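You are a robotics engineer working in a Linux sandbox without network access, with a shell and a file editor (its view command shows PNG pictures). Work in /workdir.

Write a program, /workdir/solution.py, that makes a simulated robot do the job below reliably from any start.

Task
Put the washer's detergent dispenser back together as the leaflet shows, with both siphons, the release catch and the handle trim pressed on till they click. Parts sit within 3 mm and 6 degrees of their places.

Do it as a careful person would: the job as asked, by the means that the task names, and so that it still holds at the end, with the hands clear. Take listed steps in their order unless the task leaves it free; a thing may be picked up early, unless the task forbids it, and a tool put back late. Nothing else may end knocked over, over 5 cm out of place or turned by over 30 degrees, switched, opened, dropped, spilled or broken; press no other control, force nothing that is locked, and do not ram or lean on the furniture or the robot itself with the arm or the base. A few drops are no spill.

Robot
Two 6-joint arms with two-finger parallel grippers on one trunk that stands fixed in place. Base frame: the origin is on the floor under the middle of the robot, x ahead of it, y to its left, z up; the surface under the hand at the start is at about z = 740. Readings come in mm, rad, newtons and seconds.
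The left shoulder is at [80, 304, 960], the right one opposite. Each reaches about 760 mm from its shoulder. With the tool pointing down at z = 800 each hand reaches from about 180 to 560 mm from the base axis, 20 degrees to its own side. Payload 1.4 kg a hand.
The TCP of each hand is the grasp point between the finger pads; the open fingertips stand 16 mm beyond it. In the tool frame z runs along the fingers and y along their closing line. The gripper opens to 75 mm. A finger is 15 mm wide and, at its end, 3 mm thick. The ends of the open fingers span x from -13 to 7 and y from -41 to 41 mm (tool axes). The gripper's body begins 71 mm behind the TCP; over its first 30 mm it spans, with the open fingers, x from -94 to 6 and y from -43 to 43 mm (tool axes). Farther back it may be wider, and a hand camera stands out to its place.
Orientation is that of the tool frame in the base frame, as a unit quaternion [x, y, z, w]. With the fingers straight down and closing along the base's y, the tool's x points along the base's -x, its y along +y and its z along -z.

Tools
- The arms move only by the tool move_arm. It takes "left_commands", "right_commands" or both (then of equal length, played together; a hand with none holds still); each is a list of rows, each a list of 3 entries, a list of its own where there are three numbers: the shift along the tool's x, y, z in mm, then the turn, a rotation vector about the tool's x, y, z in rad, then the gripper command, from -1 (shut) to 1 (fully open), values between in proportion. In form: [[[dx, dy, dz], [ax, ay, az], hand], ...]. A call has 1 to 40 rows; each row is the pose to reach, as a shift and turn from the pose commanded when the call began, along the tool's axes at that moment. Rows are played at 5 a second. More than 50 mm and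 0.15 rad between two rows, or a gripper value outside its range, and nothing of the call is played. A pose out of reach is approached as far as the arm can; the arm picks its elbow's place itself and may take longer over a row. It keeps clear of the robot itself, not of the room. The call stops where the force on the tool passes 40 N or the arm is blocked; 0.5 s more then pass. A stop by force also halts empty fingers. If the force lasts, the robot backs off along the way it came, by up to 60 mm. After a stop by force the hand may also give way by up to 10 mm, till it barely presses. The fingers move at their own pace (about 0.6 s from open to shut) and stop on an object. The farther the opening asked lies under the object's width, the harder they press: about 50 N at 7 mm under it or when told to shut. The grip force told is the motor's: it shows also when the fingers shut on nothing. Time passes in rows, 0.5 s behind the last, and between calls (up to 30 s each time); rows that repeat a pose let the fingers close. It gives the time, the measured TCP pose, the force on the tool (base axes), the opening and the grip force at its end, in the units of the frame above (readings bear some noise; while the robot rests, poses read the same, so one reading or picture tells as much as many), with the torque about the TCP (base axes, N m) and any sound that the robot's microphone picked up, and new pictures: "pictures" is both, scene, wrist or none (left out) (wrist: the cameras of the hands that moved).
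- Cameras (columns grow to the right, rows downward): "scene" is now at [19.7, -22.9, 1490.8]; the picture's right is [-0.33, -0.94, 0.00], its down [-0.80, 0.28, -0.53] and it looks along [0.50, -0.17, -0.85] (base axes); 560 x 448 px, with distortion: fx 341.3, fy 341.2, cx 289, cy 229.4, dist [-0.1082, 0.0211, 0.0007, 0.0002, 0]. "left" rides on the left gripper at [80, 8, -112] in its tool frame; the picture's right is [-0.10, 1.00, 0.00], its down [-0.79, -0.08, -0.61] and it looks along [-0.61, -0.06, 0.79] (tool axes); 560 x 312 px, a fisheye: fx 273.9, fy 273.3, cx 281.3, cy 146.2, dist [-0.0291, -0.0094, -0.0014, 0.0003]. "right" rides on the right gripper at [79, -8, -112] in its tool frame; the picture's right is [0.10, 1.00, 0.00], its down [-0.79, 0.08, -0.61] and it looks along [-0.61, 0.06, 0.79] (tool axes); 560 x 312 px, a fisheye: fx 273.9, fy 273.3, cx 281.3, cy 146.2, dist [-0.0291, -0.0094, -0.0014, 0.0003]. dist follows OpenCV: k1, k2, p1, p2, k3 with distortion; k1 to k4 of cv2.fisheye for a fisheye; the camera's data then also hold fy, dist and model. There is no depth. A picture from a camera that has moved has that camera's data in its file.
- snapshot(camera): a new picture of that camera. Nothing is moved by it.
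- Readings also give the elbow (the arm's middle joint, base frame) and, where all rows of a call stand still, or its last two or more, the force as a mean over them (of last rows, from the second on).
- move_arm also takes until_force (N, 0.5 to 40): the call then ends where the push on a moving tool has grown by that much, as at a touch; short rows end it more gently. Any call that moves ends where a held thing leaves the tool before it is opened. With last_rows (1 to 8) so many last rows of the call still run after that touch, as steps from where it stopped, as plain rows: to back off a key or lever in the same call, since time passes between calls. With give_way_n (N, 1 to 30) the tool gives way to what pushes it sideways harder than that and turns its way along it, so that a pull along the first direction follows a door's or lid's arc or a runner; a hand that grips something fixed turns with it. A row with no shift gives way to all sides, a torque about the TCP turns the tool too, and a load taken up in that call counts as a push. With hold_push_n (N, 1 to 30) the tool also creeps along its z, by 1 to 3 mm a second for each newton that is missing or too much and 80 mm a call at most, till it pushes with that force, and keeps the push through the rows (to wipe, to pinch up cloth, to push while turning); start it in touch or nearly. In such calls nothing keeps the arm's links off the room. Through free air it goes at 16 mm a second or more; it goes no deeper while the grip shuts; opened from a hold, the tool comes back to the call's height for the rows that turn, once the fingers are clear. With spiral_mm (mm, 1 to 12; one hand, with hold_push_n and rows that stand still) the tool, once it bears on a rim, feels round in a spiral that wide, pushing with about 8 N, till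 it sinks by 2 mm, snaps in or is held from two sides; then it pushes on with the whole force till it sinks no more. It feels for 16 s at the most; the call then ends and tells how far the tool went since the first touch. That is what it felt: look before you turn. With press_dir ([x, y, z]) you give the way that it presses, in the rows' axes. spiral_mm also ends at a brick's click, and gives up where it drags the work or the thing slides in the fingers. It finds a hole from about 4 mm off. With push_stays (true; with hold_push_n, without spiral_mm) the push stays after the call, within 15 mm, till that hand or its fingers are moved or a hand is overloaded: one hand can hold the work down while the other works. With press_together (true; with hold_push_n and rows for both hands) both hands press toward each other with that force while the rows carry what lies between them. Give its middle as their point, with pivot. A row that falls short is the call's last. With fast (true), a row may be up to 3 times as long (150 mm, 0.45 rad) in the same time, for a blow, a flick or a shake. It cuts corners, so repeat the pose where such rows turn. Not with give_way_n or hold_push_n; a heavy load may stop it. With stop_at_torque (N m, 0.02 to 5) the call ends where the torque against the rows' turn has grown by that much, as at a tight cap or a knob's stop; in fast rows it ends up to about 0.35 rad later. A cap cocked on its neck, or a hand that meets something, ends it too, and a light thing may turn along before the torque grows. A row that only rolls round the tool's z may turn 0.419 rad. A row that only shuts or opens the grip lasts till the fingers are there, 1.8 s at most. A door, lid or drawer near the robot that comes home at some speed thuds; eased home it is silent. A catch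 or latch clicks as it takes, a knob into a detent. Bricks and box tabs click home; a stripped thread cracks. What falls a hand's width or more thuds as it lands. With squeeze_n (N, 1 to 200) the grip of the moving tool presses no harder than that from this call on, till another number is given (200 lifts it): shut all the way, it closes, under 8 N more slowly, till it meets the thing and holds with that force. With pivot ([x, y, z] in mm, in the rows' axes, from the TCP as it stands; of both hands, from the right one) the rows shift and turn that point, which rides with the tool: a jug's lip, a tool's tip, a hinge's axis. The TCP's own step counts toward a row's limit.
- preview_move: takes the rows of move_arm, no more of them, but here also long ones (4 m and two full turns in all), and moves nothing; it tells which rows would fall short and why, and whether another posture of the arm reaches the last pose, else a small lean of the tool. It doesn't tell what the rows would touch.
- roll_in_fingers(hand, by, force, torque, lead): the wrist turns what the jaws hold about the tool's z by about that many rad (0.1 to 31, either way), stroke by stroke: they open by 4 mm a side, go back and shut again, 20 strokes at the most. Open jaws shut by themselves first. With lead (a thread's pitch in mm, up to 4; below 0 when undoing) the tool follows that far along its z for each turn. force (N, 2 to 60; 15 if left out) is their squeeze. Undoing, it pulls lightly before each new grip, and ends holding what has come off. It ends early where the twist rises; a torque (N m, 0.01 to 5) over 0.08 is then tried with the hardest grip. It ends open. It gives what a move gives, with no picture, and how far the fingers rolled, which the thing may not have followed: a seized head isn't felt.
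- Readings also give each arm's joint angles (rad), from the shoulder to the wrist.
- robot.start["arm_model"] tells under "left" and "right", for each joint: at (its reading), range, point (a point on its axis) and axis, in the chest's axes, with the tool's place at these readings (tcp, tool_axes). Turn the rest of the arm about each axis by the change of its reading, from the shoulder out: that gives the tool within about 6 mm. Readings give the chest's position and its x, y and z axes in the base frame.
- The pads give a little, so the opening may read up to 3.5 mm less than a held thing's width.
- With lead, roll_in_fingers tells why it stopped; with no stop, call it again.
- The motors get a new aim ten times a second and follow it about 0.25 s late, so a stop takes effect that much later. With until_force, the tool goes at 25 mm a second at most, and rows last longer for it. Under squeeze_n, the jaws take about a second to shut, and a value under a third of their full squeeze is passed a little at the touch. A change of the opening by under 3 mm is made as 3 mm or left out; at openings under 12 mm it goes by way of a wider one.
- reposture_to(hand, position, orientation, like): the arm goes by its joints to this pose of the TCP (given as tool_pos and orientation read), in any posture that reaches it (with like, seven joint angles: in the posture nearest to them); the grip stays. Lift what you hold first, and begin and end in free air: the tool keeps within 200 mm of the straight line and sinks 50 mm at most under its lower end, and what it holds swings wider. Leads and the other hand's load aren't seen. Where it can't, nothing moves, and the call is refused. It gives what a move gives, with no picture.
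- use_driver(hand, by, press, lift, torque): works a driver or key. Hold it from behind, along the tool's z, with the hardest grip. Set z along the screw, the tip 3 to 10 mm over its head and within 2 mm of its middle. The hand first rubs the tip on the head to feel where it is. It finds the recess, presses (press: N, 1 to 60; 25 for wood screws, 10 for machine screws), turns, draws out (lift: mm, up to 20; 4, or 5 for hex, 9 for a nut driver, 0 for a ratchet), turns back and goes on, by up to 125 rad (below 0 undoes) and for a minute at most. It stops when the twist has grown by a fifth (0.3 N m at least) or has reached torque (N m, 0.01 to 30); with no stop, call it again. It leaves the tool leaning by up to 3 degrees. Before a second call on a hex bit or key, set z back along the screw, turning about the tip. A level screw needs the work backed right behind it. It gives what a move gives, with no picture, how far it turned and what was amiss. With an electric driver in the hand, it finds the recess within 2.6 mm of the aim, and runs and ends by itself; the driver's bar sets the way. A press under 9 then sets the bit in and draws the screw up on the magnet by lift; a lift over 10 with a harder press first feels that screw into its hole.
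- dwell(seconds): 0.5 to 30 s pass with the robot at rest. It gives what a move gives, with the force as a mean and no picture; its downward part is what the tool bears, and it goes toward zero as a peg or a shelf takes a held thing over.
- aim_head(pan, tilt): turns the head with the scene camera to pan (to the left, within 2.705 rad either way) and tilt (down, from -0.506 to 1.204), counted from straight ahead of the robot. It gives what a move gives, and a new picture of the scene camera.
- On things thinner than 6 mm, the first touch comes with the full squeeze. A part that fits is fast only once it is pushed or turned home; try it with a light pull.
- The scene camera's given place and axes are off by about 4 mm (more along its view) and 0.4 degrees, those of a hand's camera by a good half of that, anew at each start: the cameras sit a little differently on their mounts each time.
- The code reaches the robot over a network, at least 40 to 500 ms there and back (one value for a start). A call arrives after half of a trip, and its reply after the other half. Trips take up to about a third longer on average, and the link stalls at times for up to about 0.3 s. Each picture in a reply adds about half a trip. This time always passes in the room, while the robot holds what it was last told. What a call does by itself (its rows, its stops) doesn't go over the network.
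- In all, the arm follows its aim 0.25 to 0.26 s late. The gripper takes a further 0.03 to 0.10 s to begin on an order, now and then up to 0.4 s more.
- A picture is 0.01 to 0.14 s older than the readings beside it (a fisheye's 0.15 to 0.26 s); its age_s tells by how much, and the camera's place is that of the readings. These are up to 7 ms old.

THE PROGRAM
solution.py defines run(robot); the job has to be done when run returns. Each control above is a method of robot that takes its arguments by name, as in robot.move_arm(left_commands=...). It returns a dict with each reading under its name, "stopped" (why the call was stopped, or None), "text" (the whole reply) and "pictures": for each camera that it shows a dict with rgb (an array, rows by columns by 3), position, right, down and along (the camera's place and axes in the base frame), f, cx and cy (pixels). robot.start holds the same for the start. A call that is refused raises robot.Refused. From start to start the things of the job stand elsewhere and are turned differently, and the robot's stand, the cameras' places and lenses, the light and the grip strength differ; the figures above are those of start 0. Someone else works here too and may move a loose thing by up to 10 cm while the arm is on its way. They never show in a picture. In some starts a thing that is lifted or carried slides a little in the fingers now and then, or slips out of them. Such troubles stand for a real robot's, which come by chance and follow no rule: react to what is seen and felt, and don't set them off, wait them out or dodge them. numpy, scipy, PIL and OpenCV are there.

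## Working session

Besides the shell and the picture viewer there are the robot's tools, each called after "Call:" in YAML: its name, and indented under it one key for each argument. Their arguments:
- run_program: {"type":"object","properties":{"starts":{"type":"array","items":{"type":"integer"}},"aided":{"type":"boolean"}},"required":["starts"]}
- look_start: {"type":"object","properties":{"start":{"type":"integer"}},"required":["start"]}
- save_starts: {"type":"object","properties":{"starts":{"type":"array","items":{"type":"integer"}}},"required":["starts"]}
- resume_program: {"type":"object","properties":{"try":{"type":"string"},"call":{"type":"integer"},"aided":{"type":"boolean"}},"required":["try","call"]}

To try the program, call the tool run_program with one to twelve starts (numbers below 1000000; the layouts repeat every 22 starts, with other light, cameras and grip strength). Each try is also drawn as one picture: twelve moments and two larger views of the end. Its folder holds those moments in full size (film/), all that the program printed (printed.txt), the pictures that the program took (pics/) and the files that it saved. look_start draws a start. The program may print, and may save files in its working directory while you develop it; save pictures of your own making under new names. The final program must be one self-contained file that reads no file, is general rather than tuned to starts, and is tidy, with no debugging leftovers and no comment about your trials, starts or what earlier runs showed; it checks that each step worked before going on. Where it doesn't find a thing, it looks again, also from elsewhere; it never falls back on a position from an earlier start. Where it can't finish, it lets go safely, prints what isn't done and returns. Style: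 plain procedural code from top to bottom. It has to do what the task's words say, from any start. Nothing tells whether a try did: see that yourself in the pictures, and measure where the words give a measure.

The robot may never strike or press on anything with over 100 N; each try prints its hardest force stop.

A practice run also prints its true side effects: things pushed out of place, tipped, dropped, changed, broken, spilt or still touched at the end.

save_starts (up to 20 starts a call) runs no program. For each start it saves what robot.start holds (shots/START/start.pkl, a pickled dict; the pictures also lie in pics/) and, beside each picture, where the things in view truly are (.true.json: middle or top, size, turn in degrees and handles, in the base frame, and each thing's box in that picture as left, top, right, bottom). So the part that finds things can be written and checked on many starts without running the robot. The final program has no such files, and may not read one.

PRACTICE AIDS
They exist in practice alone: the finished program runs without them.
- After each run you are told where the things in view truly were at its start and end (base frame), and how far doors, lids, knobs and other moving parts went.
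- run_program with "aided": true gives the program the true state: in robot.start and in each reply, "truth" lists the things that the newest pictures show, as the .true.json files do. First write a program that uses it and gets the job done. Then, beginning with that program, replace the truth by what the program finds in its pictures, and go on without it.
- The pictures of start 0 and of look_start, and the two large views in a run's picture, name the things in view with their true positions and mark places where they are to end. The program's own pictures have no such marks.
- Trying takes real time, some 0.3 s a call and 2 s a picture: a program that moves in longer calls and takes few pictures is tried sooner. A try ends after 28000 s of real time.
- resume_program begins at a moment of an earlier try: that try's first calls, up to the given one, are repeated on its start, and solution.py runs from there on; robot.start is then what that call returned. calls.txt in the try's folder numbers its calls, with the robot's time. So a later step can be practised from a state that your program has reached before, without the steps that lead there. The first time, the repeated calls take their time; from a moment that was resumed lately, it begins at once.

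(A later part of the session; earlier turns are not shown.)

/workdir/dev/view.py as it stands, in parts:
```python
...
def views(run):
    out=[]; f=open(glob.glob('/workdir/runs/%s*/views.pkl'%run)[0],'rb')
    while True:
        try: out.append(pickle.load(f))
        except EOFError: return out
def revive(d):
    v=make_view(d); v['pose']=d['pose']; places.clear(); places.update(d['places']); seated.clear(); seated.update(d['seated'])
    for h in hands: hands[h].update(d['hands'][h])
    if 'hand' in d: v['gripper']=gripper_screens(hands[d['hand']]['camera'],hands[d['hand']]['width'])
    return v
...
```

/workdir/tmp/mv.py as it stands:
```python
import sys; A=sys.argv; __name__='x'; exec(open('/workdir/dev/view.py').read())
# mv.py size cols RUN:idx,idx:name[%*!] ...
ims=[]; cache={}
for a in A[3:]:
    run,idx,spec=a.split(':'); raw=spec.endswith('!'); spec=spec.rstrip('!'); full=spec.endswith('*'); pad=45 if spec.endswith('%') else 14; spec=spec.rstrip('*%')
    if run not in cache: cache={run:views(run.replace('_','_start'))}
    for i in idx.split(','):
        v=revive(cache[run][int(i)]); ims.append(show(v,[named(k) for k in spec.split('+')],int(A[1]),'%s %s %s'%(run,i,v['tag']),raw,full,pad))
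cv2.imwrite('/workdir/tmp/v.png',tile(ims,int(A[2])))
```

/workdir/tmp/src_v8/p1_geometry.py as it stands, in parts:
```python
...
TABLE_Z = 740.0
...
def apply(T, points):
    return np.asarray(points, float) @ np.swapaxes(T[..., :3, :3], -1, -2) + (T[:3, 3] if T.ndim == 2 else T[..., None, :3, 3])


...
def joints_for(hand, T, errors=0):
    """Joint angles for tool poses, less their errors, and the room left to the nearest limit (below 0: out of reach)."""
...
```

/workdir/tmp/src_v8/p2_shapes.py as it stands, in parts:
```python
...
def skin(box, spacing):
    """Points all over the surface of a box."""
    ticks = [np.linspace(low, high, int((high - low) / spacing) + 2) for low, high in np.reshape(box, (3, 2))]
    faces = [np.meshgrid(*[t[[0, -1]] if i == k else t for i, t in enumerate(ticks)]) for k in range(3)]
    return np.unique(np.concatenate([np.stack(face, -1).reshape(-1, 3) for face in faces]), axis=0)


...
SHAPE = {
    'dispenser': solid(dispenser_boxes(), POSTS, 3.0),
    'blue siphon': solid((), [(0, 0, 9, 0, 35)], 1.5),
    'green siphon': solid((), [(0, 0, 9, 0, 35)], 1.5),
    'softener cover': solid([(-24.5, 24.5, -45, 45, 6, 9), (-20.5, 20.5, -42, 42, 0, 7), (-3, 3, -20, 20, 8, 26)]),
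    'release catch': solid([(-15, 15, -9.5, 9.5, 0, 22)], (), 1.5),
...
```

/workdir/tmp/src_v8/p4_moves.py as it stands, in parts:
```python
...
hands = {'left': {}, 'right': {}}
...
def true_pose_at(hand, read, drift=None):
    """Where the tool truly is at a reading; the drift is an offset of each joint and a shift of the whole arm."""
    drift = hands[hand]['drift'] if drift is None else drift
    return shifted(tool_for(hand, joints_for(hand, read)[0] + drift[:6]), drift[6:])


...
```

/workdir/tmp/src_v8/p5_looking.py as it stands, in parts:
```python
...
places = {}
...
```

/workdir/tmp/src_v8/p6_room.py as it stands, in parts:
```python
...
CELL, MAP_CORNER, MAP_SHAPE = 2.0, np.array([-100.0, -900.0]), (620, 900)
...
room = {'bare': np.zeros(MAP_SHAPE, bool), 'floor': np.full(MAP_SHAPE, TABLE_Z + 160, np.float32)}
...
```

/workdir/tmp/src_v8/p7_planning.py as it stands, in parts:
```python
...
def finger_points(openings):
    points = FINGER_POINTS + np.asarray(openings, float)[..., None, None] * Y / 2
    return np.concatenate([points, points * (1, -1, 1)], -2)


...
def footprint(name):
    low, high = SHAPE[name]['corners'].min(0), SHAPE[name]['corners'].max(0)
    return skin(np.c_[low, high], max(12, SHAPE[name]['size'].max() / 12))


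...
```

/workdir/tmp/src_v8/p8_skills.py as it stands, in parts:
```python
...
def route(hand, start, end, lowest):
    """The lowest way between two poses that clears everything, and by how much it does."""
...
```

```bash
cd /workdir; grep -vE '^\.{100}' runs/039_start347/printed.txt | awk '/SEATED release/{f=1} f' | awk '/SEATED gel/{print; exit} {print}' | grep -vE "^  (ins|tap|pick|press)" | cut -c1-170 | head -120
```

```text
#98 SEATED release catch clicked True t=624
inspect gel flap left 0.89 [767.5 137.7 778.1] [-0. -0.  1.]
#99 plan gel flap 8.4 left w22+24 lean 70->70 skew 0 roll -13->-22 m 0.08 0.55 to [295. -45.] up [0. 0. 1.] yaw 90 gap 24
#100   pick 0.91 [20.5 -4.5 19.3][ 0.3  0.9 -0.5] anchor [ 0.2 -0.9  0.1]
#101   pick 0.91 [ 1.4 -1.5  0.5][-1.3 -0.2 -0.5] anchor [ 0.4 -1.8 -0.8]
#102   pick 0.90 [0.6 0.4 0.4][-0.2 -0.1 -0.1] anchor [ 0.2 -1.9 -0. ]
#103   shut 21.0 [-1.7 -0.   0. ][-0.  -0.3 -0. ]
    slid? 0.75 0.76 [np.int64(100), np.int64(100)] [-0.3  0.1  0.3][ 0.  -0.2  0. ]
  lifted 0.75 21.0 [-1.9  0.1 -0. ][-0.  -0.5  0. ]
#104   over spot 0.76 21.0 [-0.3  0.1 -0.2][-0.  -0.1  0.1]
#105   down [ 2.1 -1.8 -0.2][-0.2 -0.6 -0.5]
#106 inspect gel flap right 0.93 [296.   -6.5 743.4] [0. 1. 0.]
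#107 inspect gel flap right 0.88 [295.3  -9.3 743.6] [-0.  1. -0.]
#108 plan gel flap 5.5 left w22+24 lean 39->-50 skew 0 roll -43->93 m 0.72 0.43 to [295. -45.] up [0. 0. 1.] yaw 59 gap 24
#109   pick 0.81 [ 7.5 -1.  16.4][-0.3  0.4 -0.5] anchor [ 2.1 -2.  -0.6]
#110   pick 0.73 [-0.2  0.7 -0.3][-0.3  0.1 -0.2] anchor [ 2.  -1.7 -0.4]
#111   shut 20.8 [2.3 0.  1.7][ 0.   0.1 -0. ]
    slid? 0.83 0.83 [np.int64(76), np.int64(75)] [-1.1  0.3  1.6][-0.2 -0.1 -0.2]
  lifted 0.83 20.8 [2.  0.3 2.1][-0.2 -0.  -0.1]
#112   over spot 0.72 20.8 [-0.1 -0.1 -0.3][ 0.   0.3 -0.1]
#113   down [ 3.  -2.1  4.9][-0.7 -0.1  0.2]
#114 inspect gel flap right 0.71 [291.2 -39.3 774.2] [-0. -0.  1.]
#115 plan gel flap 0.0 right w4+24 lean 0->0 skew 0 roll 73->-2 m 0.78 0.57 to SEAT up [0. 0. 1.] yaw 107 gap 9
#116 inspect gel flap right 0.84 [306.   -7.9 742.2] [ 0.  1. -0.]
#117 inspect gel flap right 0.80 [304.  -10.9 743.1] [-0.  1. -0.]
#118 plan gel flap 5.5 left w22+24 lean 39->-50 skew 0 roll -81->93 m 0.63 0.43 to [295. -45.] up [0. 0. 1.] yaw 59 gap 24
#119   pick 0.86 [ 6.  -1.8 17.7][ 0.  -0.1  0. ] anchor [-1.5 -2.2  1.7]
#120   pick 0.74 [ 2.5 -1.8 -0.4][-0.6  0.  -0.5] anchor [-0.6 -1.9  1.8]
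#121   pick 0.77 [ 0.2  0.8 -1.7][ 0.1  0.  -0.4] anchor [-0.6 -1.5  1.2]
#122   shut 21.1 [3.4 0.  2.1][ 0.  0. -0.]
    slid? 0.82 0.89 [np.int64(82), np.int64(80)] [-0.5  0.2  0. ][-0.4 -0.1 -0.3]
  lifted 0.82 21.1 [3.1 0.4 1.8][-0.3 -0.1 -0.2]
#123   over spot 0.77 21.1 [-0.2  0.2 -0.5][-0.3  0.  -0.1]
#124   down [ 1.9 -1.2  4.5][-0.2 -0.2  0.1]
#125 inspect gel flap right 0.70 [290.8 -43.  774.2] [-0. -0.  1.]
#126 plan gel flap 0.0 right w4+24 lean 0->0 skew 0 roll 72->-2 m 0.79 0.59 to SEAT up [0. 0. 1.] yaw 109 gap 9
#127   pick 0.55 [-2.6  7.  18.3][ 0.2  0.  -8.6] anchor [ 2.6  4.7 -0. ]
#128   pick 0.34 [-0.4 -0.2 -1.1][-0.1 -0.5 -0.7] anchor [ 2.6  4.7 -0. ]
#129   shut 0.0 [-0.4  0.  -1. ][ 0.  -0.4  0. ]
inspect gel flap right 0.85 [275.7 -60.8 742.4] [-0.  1.  0.]
#130 inspect gel flap right 0.87 [274.8 -62.9 742.9] [-0.  1.  0.]
#131 plan drag gel flap 2.5 60 ('right', np.float64(-0.0), (array([0.8, 0.6, 1.9, 0.6, 1.5, 0.1]), np.float64(0.9735262850211235)), array([ 0., 45.,  0.]))
  drag 0.80 [ 1.3  0.5 42.1][-0.   0.4 -0.3]
#132   drag 0.87 [-1.8 -0.6 16.3][-0.2 -0.4 -0.1]
#133 #134 #135 #136 inspect gel flap right 0.86 [275.  -31.6 743.4] [-0.  1.  0.]
#137 plan gel flap 8.5 right w22+24 lean 0->0 skew 0 roll -16->16 m 0.96 0.44 to [ 548. -421.] up [0. 1. 0.] yaw 59 gap 24
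#138   pick 0.85 [ 1.5 -0.6 18.9][-0.2  0.2  0.3] anchor [-0.   1.9  1.4]
#139   pick 0.79 [ 0.8 -1.4  1.3][0.  0.1 0.4] anchor [-0.1  2.2  1.5]
#140   pick 0.79 [-0.1 -1.9  1.1][ 0.2 -0.3 -0.2] anchor [0.4 1.2 1.1]
#141   pick 0.78 [ 0.5 -1.3  1.2][0.  0.  0.1] anchor [0.7 1.5 1.2]
#142   shut 21.0 [ 0.6 -0.   4.5][-0.   0.3  0. ]
    slid? 0.64 0.70 [np.int64(50), np.int64(53)] [ 0.3  0.2 -1.3][-0.1  0.2 -0.1]
  lifted 0.64 21.0 [0.6 0.1 3.8][ 0.   0.3 -0. ]
#143   over spot 0.75 21.0 [-0.  -0.  -0.3][-0.  -0.1  0. ]
#144   down [-0.7 -1.7 -0.9][ 0.3 -0.2 -0.2]
#145 inspect gel flap right 0.93 [ 519.3 -404.3  742. ] [-0.  1.  0.]
#146 plan gel flap 4.9 right w22+24 lean 39->-50 skew 0 roll 17->-59 m 0.94 0.74 to [ 295. -495.] up [0. 0. 1.] yaw 59 gap 24
#147   pick 0.85 [ 1.1 -1.7 18.4][-0.5 -0.6 -0.4] anchor [-0.1 -0.4  0.5]
#148   pick 0.83 [-0.2 -0.5  0.1][ 0.1 -0.3  0.2] anchor [-0.1 -1.4  0.2]
#149   shut 21.0 [ 5.2 -0.   1.9][-0.   0.4 -0. ]
    slid? 0.87 0.86 [np.int64(94), np.int64(94)] [-0.7  0.2 -0.7][-0.  -0.2 -0.3]
  lifted 0.87 21.0 [4.9 0.1 0.8][-0.   0.2 -0.2]
#150   over spot 0.90 21.0 [-0.4  0.1 -1.1][-0.  -0.2 -0.1]
#151   down [-1.3 -2.9  6.2][-1.1  0.8  0.6]
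#152 inspect gel flap right 0.77 [ 296.5 -497.3  773.7] [-0. -0.  1.]
#153 plan gel flap 0.0 right w4+24 lean 0->0 skew 0 roll -8->-2 m 0.83 0.58 to SEAT up [0. 0. 1.] yaw 109 gap 9
#154   pick 0.37 [ 0.3 -1.1 21.1][-0.1  0.4  0.4] anchor [-6.1 -1.9 -0.5]
#155   pick 0.38 [-1.2 -1.7  0.4][-0.1  0.2  0. ] anchor [-6.1 -1.9 -0.5]
#156   pick 0.39 [ 0.1 -1.1 -0.6][-0.1 -0.2 -0.3] anchor [-6.1 -1.9 -0.5]
#157   shut 0.0 [-0.5 -0.  -1.5][-0.  -0.2  0. ]
inspect gel flap right 0.94 [ 274.2 -521.9  743.5] [0. 1. 0.]
#158 inspect gel flap right 0.90 [ 272.7 -520.6  743.3] [-0.  1.  0.]
#159 plan gel flap 8.5 right w22+24 lean 0->0 skew 0 roll -99->-19 m 0.32 0.69 to [ 508. -450.] up [0. 1. 0.] yaw 89 gap 24
#160   pick 0.82 [ 0.5  3.4 19.9][-0.6 -0.1  0.3] anchor [2.  1.  0.6]
#161   pick 0.73 [0.6 1.2 2.1][-0.   0.   0.1] anchor [1.7 1.4 0.6]
#162   pick 0.75 [2.6 2.1 2.9][-0.4 -0.2 -0.6] anchor [0.5 0.8 0.5]
#163   pick 0.75 [ 1.  -1.6  1.7][0.5 0.  0.6] anchor [1.2 0.4 0.5]
#164   shut 21.3 [ 0.7 -0.   5.2][-0.  -0.3 -0. ]
    slid? 0.54 0.60 [np.int64(53), np.int64(51)] [-0.1  0.  -0.2][-0.1  0.1  0.1]
    slid? 0.54 0.62 [np.int64(53), np.int64(53)] [ 0.   0.1 -0.7][-0.2  0.5  0.1]
  lifted 0.54 21.2 [0.7 0.  5. ][-0.  -0.3  0. ]
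#165   over spot 0.77 21.1 [-0.1 -0.1 -0.4][-0.   0.1  0.1]
#166   down [ 0.2 -1.9 -1.4][-0.  -0.1 -0.1]
#167 inspect gel flap right 0.92 [ 473.4 -449.6  742.4] [0. 1. 0.]
#168 plan gel flap 4.9 right w22+24 lean 39->-50 skew 0 roll -20->-59 m 0.81 0.74 to [ 295. -495.] up [0. 0. 1.] yaw 59 gap 24
#169   pick 0.90 [ 3.7 -1.8 18.2][ 0.1  0.  -0.4] anchor [0.4 1.9 0.7]
#170   pick 0.73 [-0.6 -2.3 -0.5][ 0.4 -0.1  0.3] anchor [-0.1  2.   0.5]
#171   pick 0.76 [ 2.8 -2.  -0.8][-0.5  0.2 -0. ] anchor [-0.3  0.2  0.7]
#172   pick 0.77 [-1.3  0.5  0.2][-0.4 -0.3 -0.5] anchor [-0.4  0.6  0.5]
#173   shut 21.1 [5.1 0.  2.4][0.  0.7 0. ]
    slid? 0.89 0.88 [np.int64(95), np.int64(94)] [-0.6  0.1 -0.5][-0.4 -0.3 -0.4]
  lifted 0.89 21.1 [4.8 0.1 1.5][-0.3  0.4 -0.3]
#174   over spot 0.90 21.0 [-0.4  0.2 -1. ][-0.3 -0.  -0.2]
#175   down [-1.1 -0.9  7.3][-1.   0.4  0.6]
#176 inspect gel flap right 0.77 [ 297.6 -496.7  773.7] [0. 0. 1.]
#177 plan gel flap 0.0 right w4+24 lean 0->0 skew 0 roll -9->-2 m 0.83 0.58 to SEAT up [-0. -0.  1.] yaw -70 gap 9
#178 inspect gel flap right 0.88 [ 310.7 -467.6  742.6] [ 0.  1. -0.]
#179 inspect gel flap right 0.92 [ 309.4 -466.9  743.4] [-0.  1.  0.]
#180 plan gel flap 5.1 right w22+24 lean -29->60 skew 0 roll -60->3 m 0.89 0.65 to [ 475. -495.] up [0. 0. 1.] yaw 149 gap 24
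#181   pick 0.87 [-1.4  1.3 22.9][-0.6  0.3  0.1] anchor [-1.6 -2.9  1.6]
#182   pick 0.83 [-0.6 -0.6  2.5][ 0.1 -0.2  0.3] anchor [-1.6 -2.8  1.5]
#183   pick 0.81 [-1.9  0.1  1.9][-0.4 -0.1 -0.2] anchor [-1.6 -2.4  1.5]
#184   pick 0.86 [-1.7 -0.3  1.7][-0.2 -0.   0. ] anchor [-1.4 -2.5  1.4]
#185   shut 21.2 [-4.   0.   5.5][ 0.  -1.7 -0. ]
    slid? 0.80 0.85 [np.int64(82), np.int64(80)] [ 1.1  0.  -0.4][ 0.2  0.2 -0.6]
  lifted 0.80 21.2 [-3.4 -0.1  6. ][ 0.2 -1.3 -0.4]
#186   over spot 0.77 21.2 [ 0.5 -0.   0.3][ 0.2  0.4 -0.4]
#187   down [-0.1 -2.2  2.6][-0.4 -0.2 -0.3]
#188 inspect gel flap right 0.87 [ 475.5 -493.1  772.7] [-0. -0.  1.]
#189 plan gel flap 0.0 right w4+24 lean 0->0 skew 0 roll 89->-2 m 0.49 0.58 to SEAT up [-0. -0.  1.] yaw -70 gap 9
#190   pick 0.67 [-1.  -0.5 21.4][-0.   0.   0.1] anchor [0.8 0.1 0.4]
#191   pick 0.85 [-0.7  1.   0.5][-0.   0.   0.2] anchor [0.4 0.5 0.3]
#192   shut 3.0 [-1.4  0.  -1.5][ 0. -0. -0.]
  lifted 1.00 3.0 [-1.1  0.4 -1. ][-0.1  0.2  0.1]
#193   ins 0.98 1.00 [ 0.3 -0.1 79.6] [-0.2  0.4 -0.2] hand 3.0 [0.3 0.4 0.5][ 0.   0.2 -0. ]
#194   ins 0.99 0.95 [ 0.1 -1.3 53.5] [-0.   0.1  0. ] hand 3.0 [0.2 0.3 0.4][-0.   0.1 -0.1]
#195   ins 0.99 0.94 [-0.8 -2.9 51.6] [-0.  -0.1  0.5] hand 3.0 [0.2 0.3 0.4][-0.   0.1 -0. ]
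#196   ins 1.00 0.93 [-0.7 -1.  50.4] [-0.1 -0.1  0.2] hand 3.0 [0.2 0.3 0.4][-0.   0.1 -0.1]
#197   tap [0. 0.] [-0.1 -0.6 36.9] level 45.0
#198   home? gel flap 0.88 [-1.1 -0.2  0.2][ 0.  -0.   0.2]
```

```bash
cd /workdir; python tmp/mv.py 330 4 "039_347:113,114,116,124,125,127,151,152,154,175,176,178:gel flap%"
```

```text
(no output)
```

View /workdir/tmp/v.png

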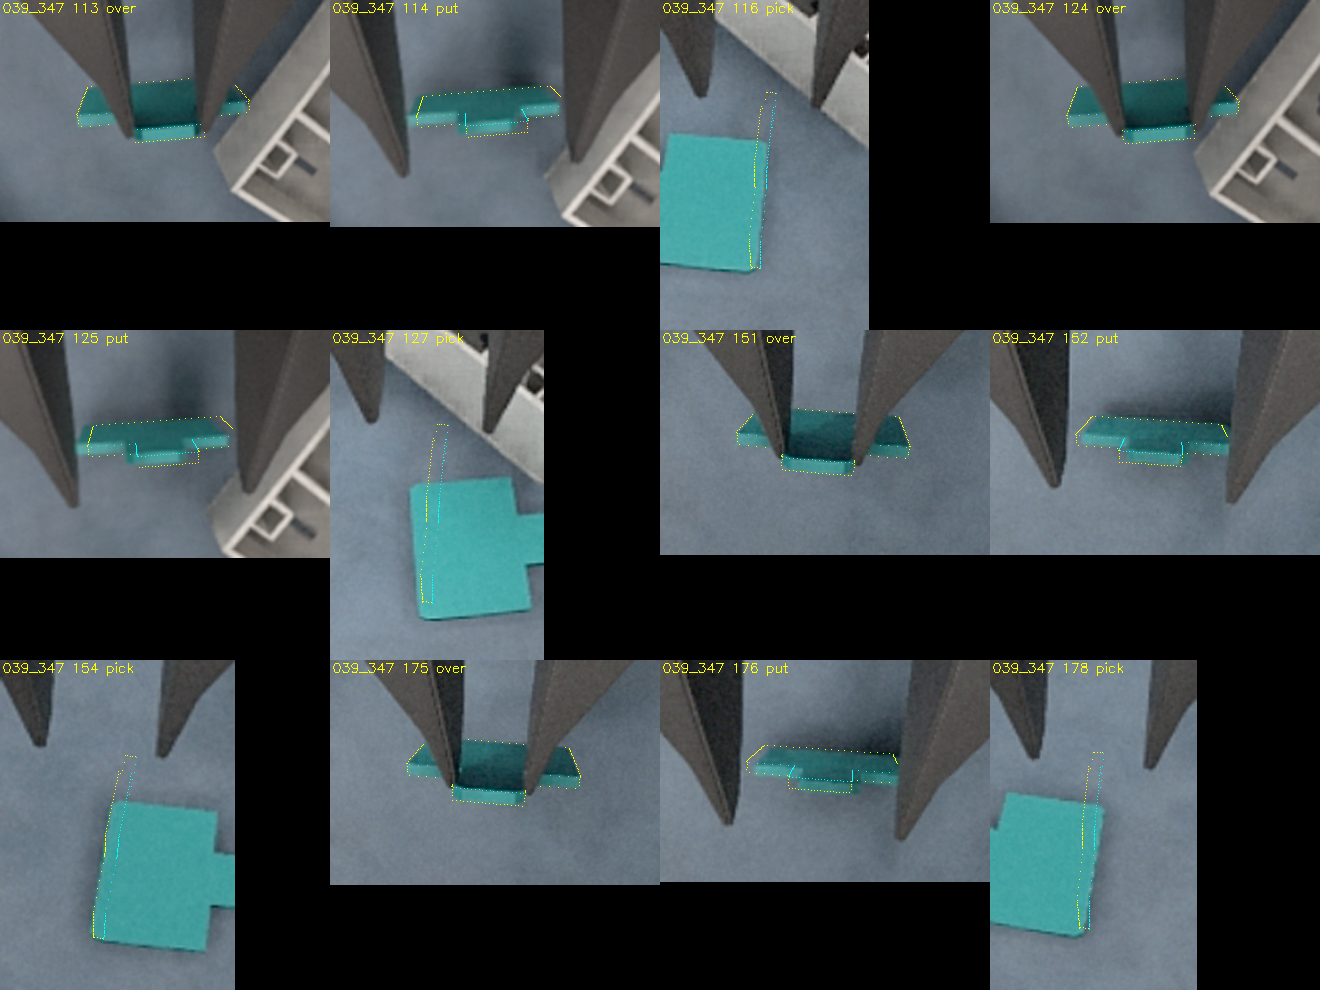

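```bash
cd /workdir; python tmp/mv.py 420 3 "039_347:115,126,153,177,189,188:gel flap%"
```

```text
(no output)
```

View /workdir/tmp/v.png

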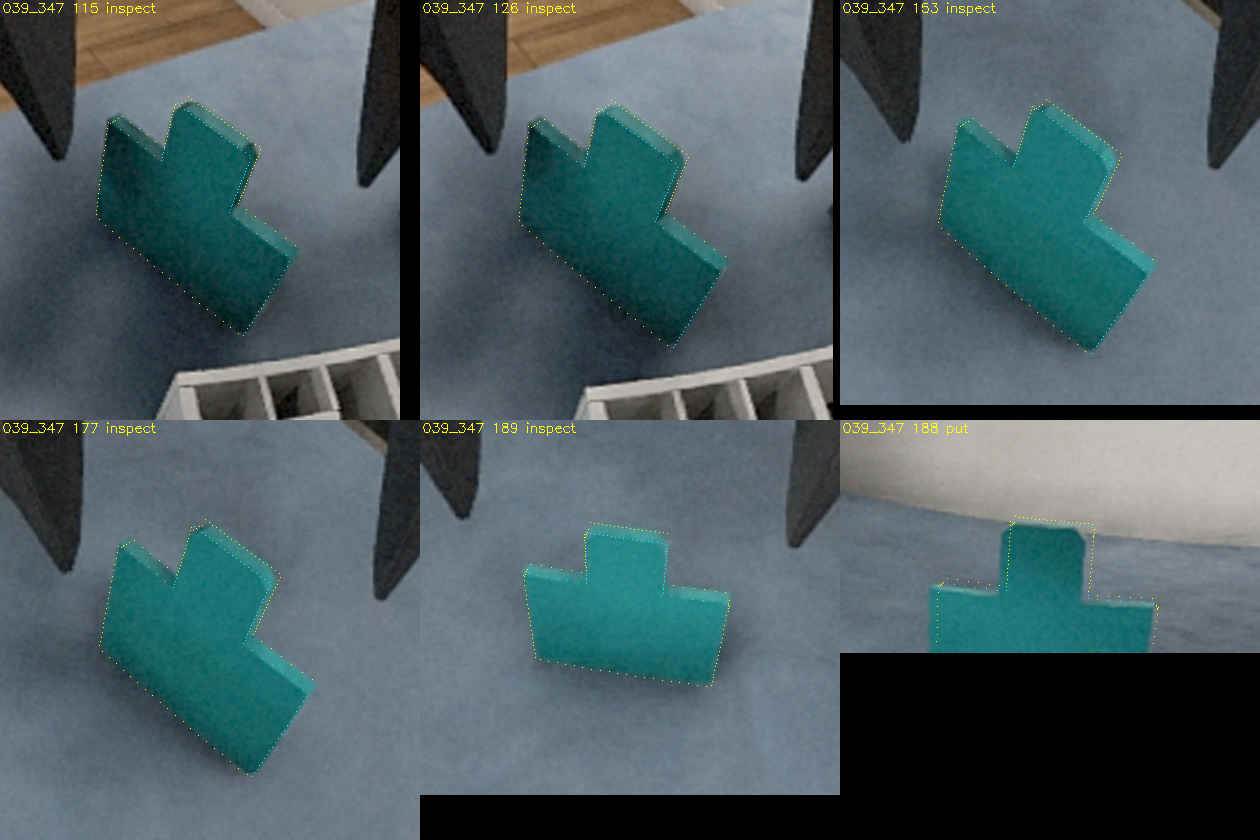

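```bash
cd /workdir; cat tmp/c1.py; cat dev/view.py | head -60; cat src/p4_moves.py
```

```text
import sys,pickle,glob; A=sys.argv; __name__='x'; exec(open('/workdir/dev/view.py').read())
d=glob.glob('/workdir/runs/%s*'%A[1])[0]; f=open(d+'/calls.pkl','rb'); calls=[]
while True:
    try: calls.append(pickle.load(f))
    except EOFError: break
np.set_printoptions(precision=2,suppress=True,linewidth=200)
for c in calls:
    if float(A[2])<=c['time']<=float(A[3]):
        q,m=joints_for(c['hand'],c['read']); qa,ma=joints_for(c['hand'],c['aim'])
        print('%.0f'%c['time'],c['hand'][0],c['read'][:3,3].round(1),'aim-read',(c['aim']-c['read'])[:3,3].round(1),'F',c['force'],'q',q,'m %.2f %.2f'%(m,ma))
"""view.py RUN size cols idx[:name[+name]][r]...   r = raw (no overlay); name 'full' = whole picture"""
exec(open('/workdir/dev/off.py').read())
def views(run):
    out=[]; f=open(glob.glob('/workdir/runs/%s*/views.pkl'%run)[0],'rb')
    while True:
        try: out.append(pickle.load(f))
        except EOFError: return out
def revive(d):
    v=make_view(d); v['pose']=d['pose']; places.clear(); places.update(d['places']); seated.clear(); seated.update(d['seated'])
    for h in hands: hands[h].update(d['hands'][h])
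    if 'hand' in d: v['gripper']=gripper_screens(hands[d['hand']]['camera'],hands[d['hand']]['width'])
    return v
def named(k): return [n for n in SHAPE if k in n][0]
def show(v,names,size,label,raw=False,full=False,pad=14):
    px=[]
    for n in names:
        set_screens(v,n); px.append(outline(v,n,inv(v['pose'])@places[n])[1:4:2])
    c=project(v,apply(inv(v['pose'])@places[names[0]],SHAPE[names[0]]['corners'])); W=np.array(v['rgb'].shape[1::-1])
    lo=np.clip(c.min(0)-pad,0,W-20).astype(int); hi=np.clip(c.max(0)+pad,lo+20,W).astype(int)
    if full: lo,hi=np.array([0,0]),W
    sc=min(size/(hi-lo).max(),7)
    im=(255*(v['rgb'][lo[1]:hi[1],lo[0]:hi[0],::-1]/255.)**.65).astype(np.uint8); im=cv2.resize(im,None,fx=sc,fy=sc,interpolation=cv2.INTER_CUBIC)
    for p,b in px*(not raw):
        for u,k in zip(((p-lo+.5)*sc-.5).round().astype(int),b):
            if 0<=u[0]<im.shape[1] and 0<=u[1]<im.shape[0]: im[u[1],u[0]]=(0,255,255) if k else (255,255,0)
    if v['model']=='fisheye': im=im[::-1,::-1].copy()
    cv2.putText(im,label,(2,12),0,.45,(0,255,255),1); return im
if __name__=='__main__':
    V=views(sys.argv[1]); ims=[]
    for a in sys.argv[4:]:
        idx,spec=a.split(':'); raw=spec.endswith('!'); spec=spec.rstrip('!'); full=spec.endswith('*'); pad=45 if spec.endswith('%') else 14; spec=spec.rstrip('*%')
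        for i in idx.split(','):
            v=revive(V[int(i)]); ims.append(show(v,[named(k) for k in spec.split('+')],int(sys.argv[2]),'%s %s'%(i,v['tag']),raw,full,pad))
    cv2.imwrite('/workdir/tmp/v.png',tile(ims,int(sys.argv[3])))
# ---------------------------------------------------------------- moving

hands = {'left': {}, 'right': {}}
heard = {'click': False}


def true_pose_at(hand, read, drift=None):
    """Where the tool truly is at a reading; the drift is an offset of each joint and a shift of the whole arm."""
    drift = hands[hand]['drift'] if drift is None else drift
    return shifted(tool_for(hand, joints_for(hand, read)[0] + drift[:6]), drift[6:])


def reading_for(hand, T):
    return tool_for(hand, room_to_move(hand, T)[0])


def room_to_move(hand, T):
    """The joint angles for true tool poses, and the room left to the nearest limit."""
    drift = hands[hand]['drift']
    return joints_for(hand, shifted(T, -drift[6:]), drift[:6])


def within_reach(hand, T):
    """A true pose, drawn in a little where it lies at the very end of the arm's reach."""
    nearer = shifted(T, unit((arm_base(hand) - T[:3, 3]) * (1, 1, 0)) * np.arange(20)[:, None])
    return nearer[np.argmax(room_to_move(hand, nearer)[1] > 0.04)]


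def tool(hand):
    return true_pose_at(hand, hands[hand]['read'])


def note(reply):
    for hand, state in hands.items():
        if hand + '_tool_pos' in reply:
            state['read'] = pose(reply[hand + '_tool_pos'], Rotation.from_quat(reply[hand + '_orientation']).as_matrix())
            state['width'], state['joints'] = reply[hand + '_gripper_width'], reply[hand + '_joint angles']
    sounds = str(reply.get('heard'))
    heard['click'] = (heard['click'] or 'snap' in sounds or 'click' in sounds) and 'pop' not in sounds
    return reply


def take_aim(robot, hand):
    """Commands the pose where the hand is, for after a move that fell short nothing tells what is commanded."""
    state = hands[hand]
    state['aim'] = shifted(state['read'], Z * 3)
    try:
        note(robot.reposture_to(hand=hand, position=state['aim'][:3, 3].tolist(), like=list(state['joints']),
                                orientation=Rotation.from_matrix(state['aim'][:3, :3]).as_quat().tolist()))
    except robot.Refused:
        LOG('reposture refused')  # DEV
        state['aim'] = state['read']


def play(robot, hand, path, pictures='none'):
    """Sends the hand along poses as its motors read them; gives the last reply."""
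    state = hands[hand]
    for first in range(0, len(path), 40):
        part = path[first:first + 40]
        steps = [to_step(inv(state['aim']) @ T) for T in part]
        rows = [[step[:3].tolist(), step[3:].tolist(), float(np.clip(state['opening'] / 37.5 - 1, -1, 1))] for step in steps]
        wanted = pictures if first + 40 >= len(path) else 'none'
        reply = note(robot.move_arm(**{hand + '_commands': rows}, pictures=wanted))
        globals()['SENT'] = part[-1]; SAID(hand, reply)  # DEV
        state['aim'] = part[-1]
        state['short'] = bool(reply['stopped']) or 'out of reach' in reply['text']
        if state['short']:
            take_aim(robot, hand)
            return dict(reply, pictures={})
    return reply


def line(hand, start, end, pace):
    """Poses on the straight way between two poses, pace mm apart, or closer where the joints have to turn far."""
    step = to_step(inv(start) @ end)
    turns = np.abs(joints_for(hand, end)[0] - joints_for(hand, start)[0]).max()
    count = int(max(np.linalg.norm(step[:3]), 200 * np.linalg.norm(step[3:]), 200 * turns) / pace) + 1
    return [start @ to_pose(step * (k + 1) / count) for k in range(count)]


def arc(hand, start, end):
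    """Poses on the way between two poses on which all joints turn evenly, easing in and out."""
    first, last = joints_for(hand, start)[0], joints_for(hand, end)[0]
    fine = np.array([tool_for(hand, q) for q in np.linspace(first, last, 13)])
    steps = np.array([to_step(inv(a) @ b) for a, b in zip(fine, fine[1:])])
    longest = max(np.linalg.norm(steps[:, :3], axis=1).max() / 32, np.linalg.norm(steps[:, 3:], axis=1).max() / 0.1)
    share = np.linspace(0, 1, int(12 * longest * 1.3) + 2)[1:]
    share = 0.4 * share + 0.6 * share ** 2 * (3 - 2 * share)
    return [tool_for(hand, first + (last - first) * u) for u in share]


def lag(hand):
    """What turns a true pose near the present one into the pose to command for it."""
    return hands[hand]['aim'] @ inv(tool(hand))


def slide(robot, hand, target, pace=12.0, pictures='none'):
    """Moves the tool straight from where it truly is to a true pose."""
    path = line(hand, hands[hand]['aim'], lag(hand) @ target, pace)
    return play(robot, hand, path + path[-1:], pictures)


def lower(robot, hand, depth, pace=3.0):
    """Lowers the aim straight down; the soft arm presses on whatever stops it. Gives how far the hand sank."""
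    state = hands[hand]
    level, path = state['read'][2, 3], line(hand, state['aim'], shifted(state['aim'], -Z * depth), pace)
    play(robot, hand, path + path[-1:] * 2)
    return level - state['read'][2, 3]


def touch_down(robot, hand, steps):
    """Lowers the hand by small steps till something holds it up."""
    for _ in range(steps):
        if lower(robot, hand, 4) < 1.5:
            break


def bear(robot, hand, force):
    """Makes the soft arm, held up where it is, bear with a force at its fingertips; gives the force that it feels."""
    state = hands[hand]
    q = joints_for(hand, state['read'])[0]
    levers = np.array([apply(tool_for(hand, q + nudge) - tool_for(hand, q), Z * 12) / 1e-4 for nudge in np.eye(6) * 1e-4])
    target = tool_for(hand, q + levers @ force / JOINT_STIFFNESS)
    return np.array(play(robot, hand, line(hand, state['aim'], target, 5) + [target] * 2)[hand + '_force'])


def set_jaws(robot, hand, opening):
    hands[hand]['opening'] = opening
    play(robot, hand, [hands[hand]['aim']] * 6)
```

```bash
cd /workdir; cat dev/off.py | head -20; cat > tmp/k1.py <<'E'
import sys; A=sys.argv; __name__='x'; exec(open('/workdir/dev/view.py').read())
np.set_printoptions(precision=1,suppress=True,linewidth=200)
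V=views('039_start347')
room['floor']=np.full(MAP_SHAPE,TABLE_Z,np.float32)
for i in (115,126,153,177,189):
    v=revive(V[i+1]); hand=V[i+1]['hand']; end=hands[hand]['aim']; op=hands[hand]['opening']
    v=revive(V[i]); start=hands[hand]['aim']; hands[hand]['opening']=op
    clear,path=route(hand,start,end,35)
    body=apply(places['gel flap'],footprint('gel flap')); 
    body=apply(places['gel flap'],np.concatenate([skin(b,3) for b in SHAPE['gel flap']['bulk']]))
    print(i,hand,'opening',op,'clear %.0f'%clear,len(path),'top',body[:,2].max())
    for w in (75,50,op):
        d=[np.linalg.norm(apply(true_pose_at(hand,T),finger_points(w))[:,None]-body,axis=-1).min() for T in [start]+path]
        print('  w',w,np.array(d))
    print('  tipz',np.array([apply(true_pose_at(hand,T),finger_points(op))[:,2].min()-body[:,2].max() for T in [start]+path]))
    print('  q',joints_for(hand,start)[0],joints_for(hand,end)[0])
E
python tmp/k1.py
```

```text
import glob,json,pickle,time,sys
for _f in sorted(glob.glob('/workdir/src/p*.py')): exec(compile(open(_f).read(),_f,'exec'))
exec(open('/workdir/dev/log.py').read())
np.set_printoptions(precision=2,suppress=True,linewidth=170)
def load(f):
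    p=json.load(open(f[:-4]+'.json')); p['rgb']=cv2.imread(f)[...,::-1].copy(); p['file']=f; return p
def tile(ims,cols):
    H=max(i.shape[0] for i in ims); W=max(i.shape[1] for i in ims)
    ims=[np.pad(i,((0,H-i.shape[0]),(0,W-i.shape[1]),(0,0))) for i in ims]
    while len(ims)%cols: ims.append(np.zeros_like(ims[0]))
    return np.vstack([np.hstack(ims[i:i+cols]) for i in range(0,len(ims),cols)])
def overlay(view,items,size=330,label='',full=False):
    px=[outline(view,n,T)[1:4:2] for n,T in items]; allp=np.vstack([p[0] for p in px]+[np.zeros((0,2))])
    if len(allp)==0 or full: allp=np.array([[0,0],view['rgb'].shape[1::-1]])
    lo=np.maximum(allp.min(0)-12,0).astype(int); hi=np.minimum(allp.max(0)+12,view['rgb'].shape[1::-1]).astype(int)
    sc=min(size/(hi-lo).max(),6)
    im=(255*(view['rgb'][lo[1]:hi[1],lo[0]:hi[0],::-1]/255.)**.7).astype(np.uint8)
    im=cv2.resize(im,None,fx=sc,fy=sc,interpolation=cv2.INTER_CUBIC)
    for p,b in px:
        for u,k in zip(((p-lo+.5)*sc-.5).round().astype(int),b):
115 right opening 28.0 clear 44 33 top 806.7411054483835
  w 75 [ 9.3 13.2 27.  39.9 40.4 41.  41.7 42.5 43.4 44.3 45.  44.3 43.5 42.8 42.7 42.9 43.5 44.4 45.4 44.9 44.3 43.9 43.5 43.4 43.4 43.8 44.3 44.6 45.1 45.8 46.5 47.3 47.8 45.8]
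  w 50 [ 0.8 11.5 19.7 36.4 36.5 36.6 36.9 37.3 37.8 38.3 38.9 38.8 38.2 37.7 37.6 37.9 38.4 39.1 38.8 38.3 37.8 37.3 37.  36.7 36.7 36.9 37.3 37.4 37.6 38.  38.6 39.1 39.5 37.1]
  w 28.0 [ 1.   2.9 18.4 36.3 36.1 36.  35.9 35.8 35.8 35.9 36.  36.  35.9 35.8 35.7 35.6 35.5 35.3 35.1 34.8 34.6 34.3 34.1 33.8 33.7 33.7 33.8 33.6 33.6 33.7 33.9 34.2 34.4 31.6]
  tipz [-25.2  -7.9  17.9  36.   35.6  35.2  34.8  34.3  33.9  33.5  33.1  32.8  32.6  32.4  32.3  32.3  32.1  31.8  31.7  31.6  31.6  31.6  31.7  31.8  31.9  32.   32.1  32.1  32.2  32.2  32.2  32.2  32.2
  29.2]
  q [ 0.9  0.4  2.1  0.3  1.5 -0.6] [0.7 0.4 1.9 0.9 1.5 1.3]
126 right opening 28.0 clear 47 33 top 806.7436843943872
  w 75 [ 8.6 13.1 26.9 39.7 40.2 40.8 41.5 42.4 43.3 44.3 43.6 42.6 42.1 41.4 41.1 41.2 41.8 42.6 43.7 44.9 45.1 44.6 44.2 44.  44.  44.2 44.7 44.9 45.3 45.9 46.6 47.3 47.9 45.8]
  w 50 [ 0.7 11.1 19.5 36.1 36.1 36.3 36.5 36.9 37.3 37.9 38.  37.4 37.3 36.7 36.4 36.6 37.  37.7 38.5 38.7 38.2 37.7 37.3 37.1 37.  37.2 37.5 37.5 37.8 38.1 38.6 39.2 39.6 37.1]
  w 28.0 [ 0.6  1.1 18.  36.  35.7 35.5 35.3 35.1 35.  35.1 35.3 35.6 35.8 35.6 35.3 35.3 35.5 35.3 35.1 34.9 34.6 34.3 34.  33.8 33.7 33.7 33.8 33.7 33.6 33.7 33.9 34.2 34.4 31.6]
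  tipz [-25.2  -7.9  17.9  35.9  35.6  35.2  34.7  34.2  33.8  33.4  33.   32.7  32.4  32.3  32.2  32.2  32.   31.7  31.5  31.4  31.4  31.5  31.5  31.6  31.8  31.9  32.   32.1  32.1  32.2  32.2  32.2  32.2
  29.2]
  q [ 0.9  0.4  2.1  0.4  1.5 -0.6] [0.7 0.4 1.9 0.9 1.5 1.3]
153 right opening 28.0 clear 54 18 top 806.2901264235165
  w 75 [11.  15.7 31.3 42.5 41.8 41.2 40.8 41.  41.7 41.9 42.7 43.8 45.  46.2 47.1 47.7 48.  48.2 46.2]
  w 50 [ 1.4 12.2 23.4 38.9 38.3 37.7 37.4 37.6 38.  37.8 38.  38.5 39.  39.5 39.8 39.9 40.  39.9 37.5]
  w 28.0 [ 1.1  5.5 20.8 38.6 38.1 37.7 37.5 37.5 37.4 37.2 37.  36.6 36.3 36.  35.7 35.4 35.1 34.8 32. ]
  tipz [-25.4  -7.5  19.3  37.8  37.6  37.2  36.8  36.5  36.2  35.8  35.5  35.2  34.8  34.4  33.9  33.4  33.   32.7  29.7]
  q [-0.7  0.5  1.9  0.7  1.9  0.9] [-0.7  0.4  1.9  0.9  1.5 -0.1]
177 right opening 28.0 clear 25 16 top 806.3258139861282
  w 75 [10.8 14.2 25.8 25.7 25.4 25.8 26.5 27.4 29.2 31.7 34.5 37.3 40.  42.2 44.  45.3 46.1]
  w 50 [ 1.2 10.4 14.7 14.4 14.6 15.7 17.2 18.5 20.7 23.4 26.4 29.2 31.7 33.7 35.4 36.7 37.4]
  w 28.0 [ 0.7  3.8  7.7  8.1  9.4 11.5 13.3 15.5 17.7 20.1 22.5 24.8 26.8 28.6 30.1 31.3 32. ]
  tipz [-25.4  -9.8   6.1   6.8   8.    9.5  11.4  13.5  15.8  18.1  20.4  22.6  24.6  26.3  27.7  28.9  29.6]
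  q [-0.7  0.5  1.9  0.7  1.9  0.9] [-0.7  0.4  1.9  0.9  1.5 -0.1]
189 right opening 28.0 clear 33 23 top 805.285043039662
  w 75 [27.4 27.9 28.6 29.3 30.1 30.9 31.7 32.4 32.9 33.4 33.9 34.4 35.  35.8 36.7 37.8 39.1 40.4 41.5 42.7 44.  45.2 46.3 46.9]
  w 50 [18.  18.5 19.2 19.9 20.8 21.6 22.5 23.4 24.3 25.1 25.8 26.5 27.2 28.  29.  30.1 31.5 32.6 33.6 34.6 35.8 36.9 37.8 38.4]
  w 28.0 [14.4 14.7 15.2 15.8 16.5 17.2 18.  18.9 19.8 20.7 21.7 22.6 23.7 24.6 25.6 26.6 27.6 28.7 29.3 30.1 31.  31.9 32.6 33. ]
  tipz [10.5 10.6 10.8 11.1 11.5 12.  12.7 13.6 14.5 15.7 16.9 18.2 19.6 21.  22.4 23.7 25.  26.2 27.3 28.2 29.1 29.7 30.3 30.7]
  q [-0.5  0.7  1.5  0.7  1.5  0. ] [-0.6  0.8  1.2  1.1  1.5  1.6]
```

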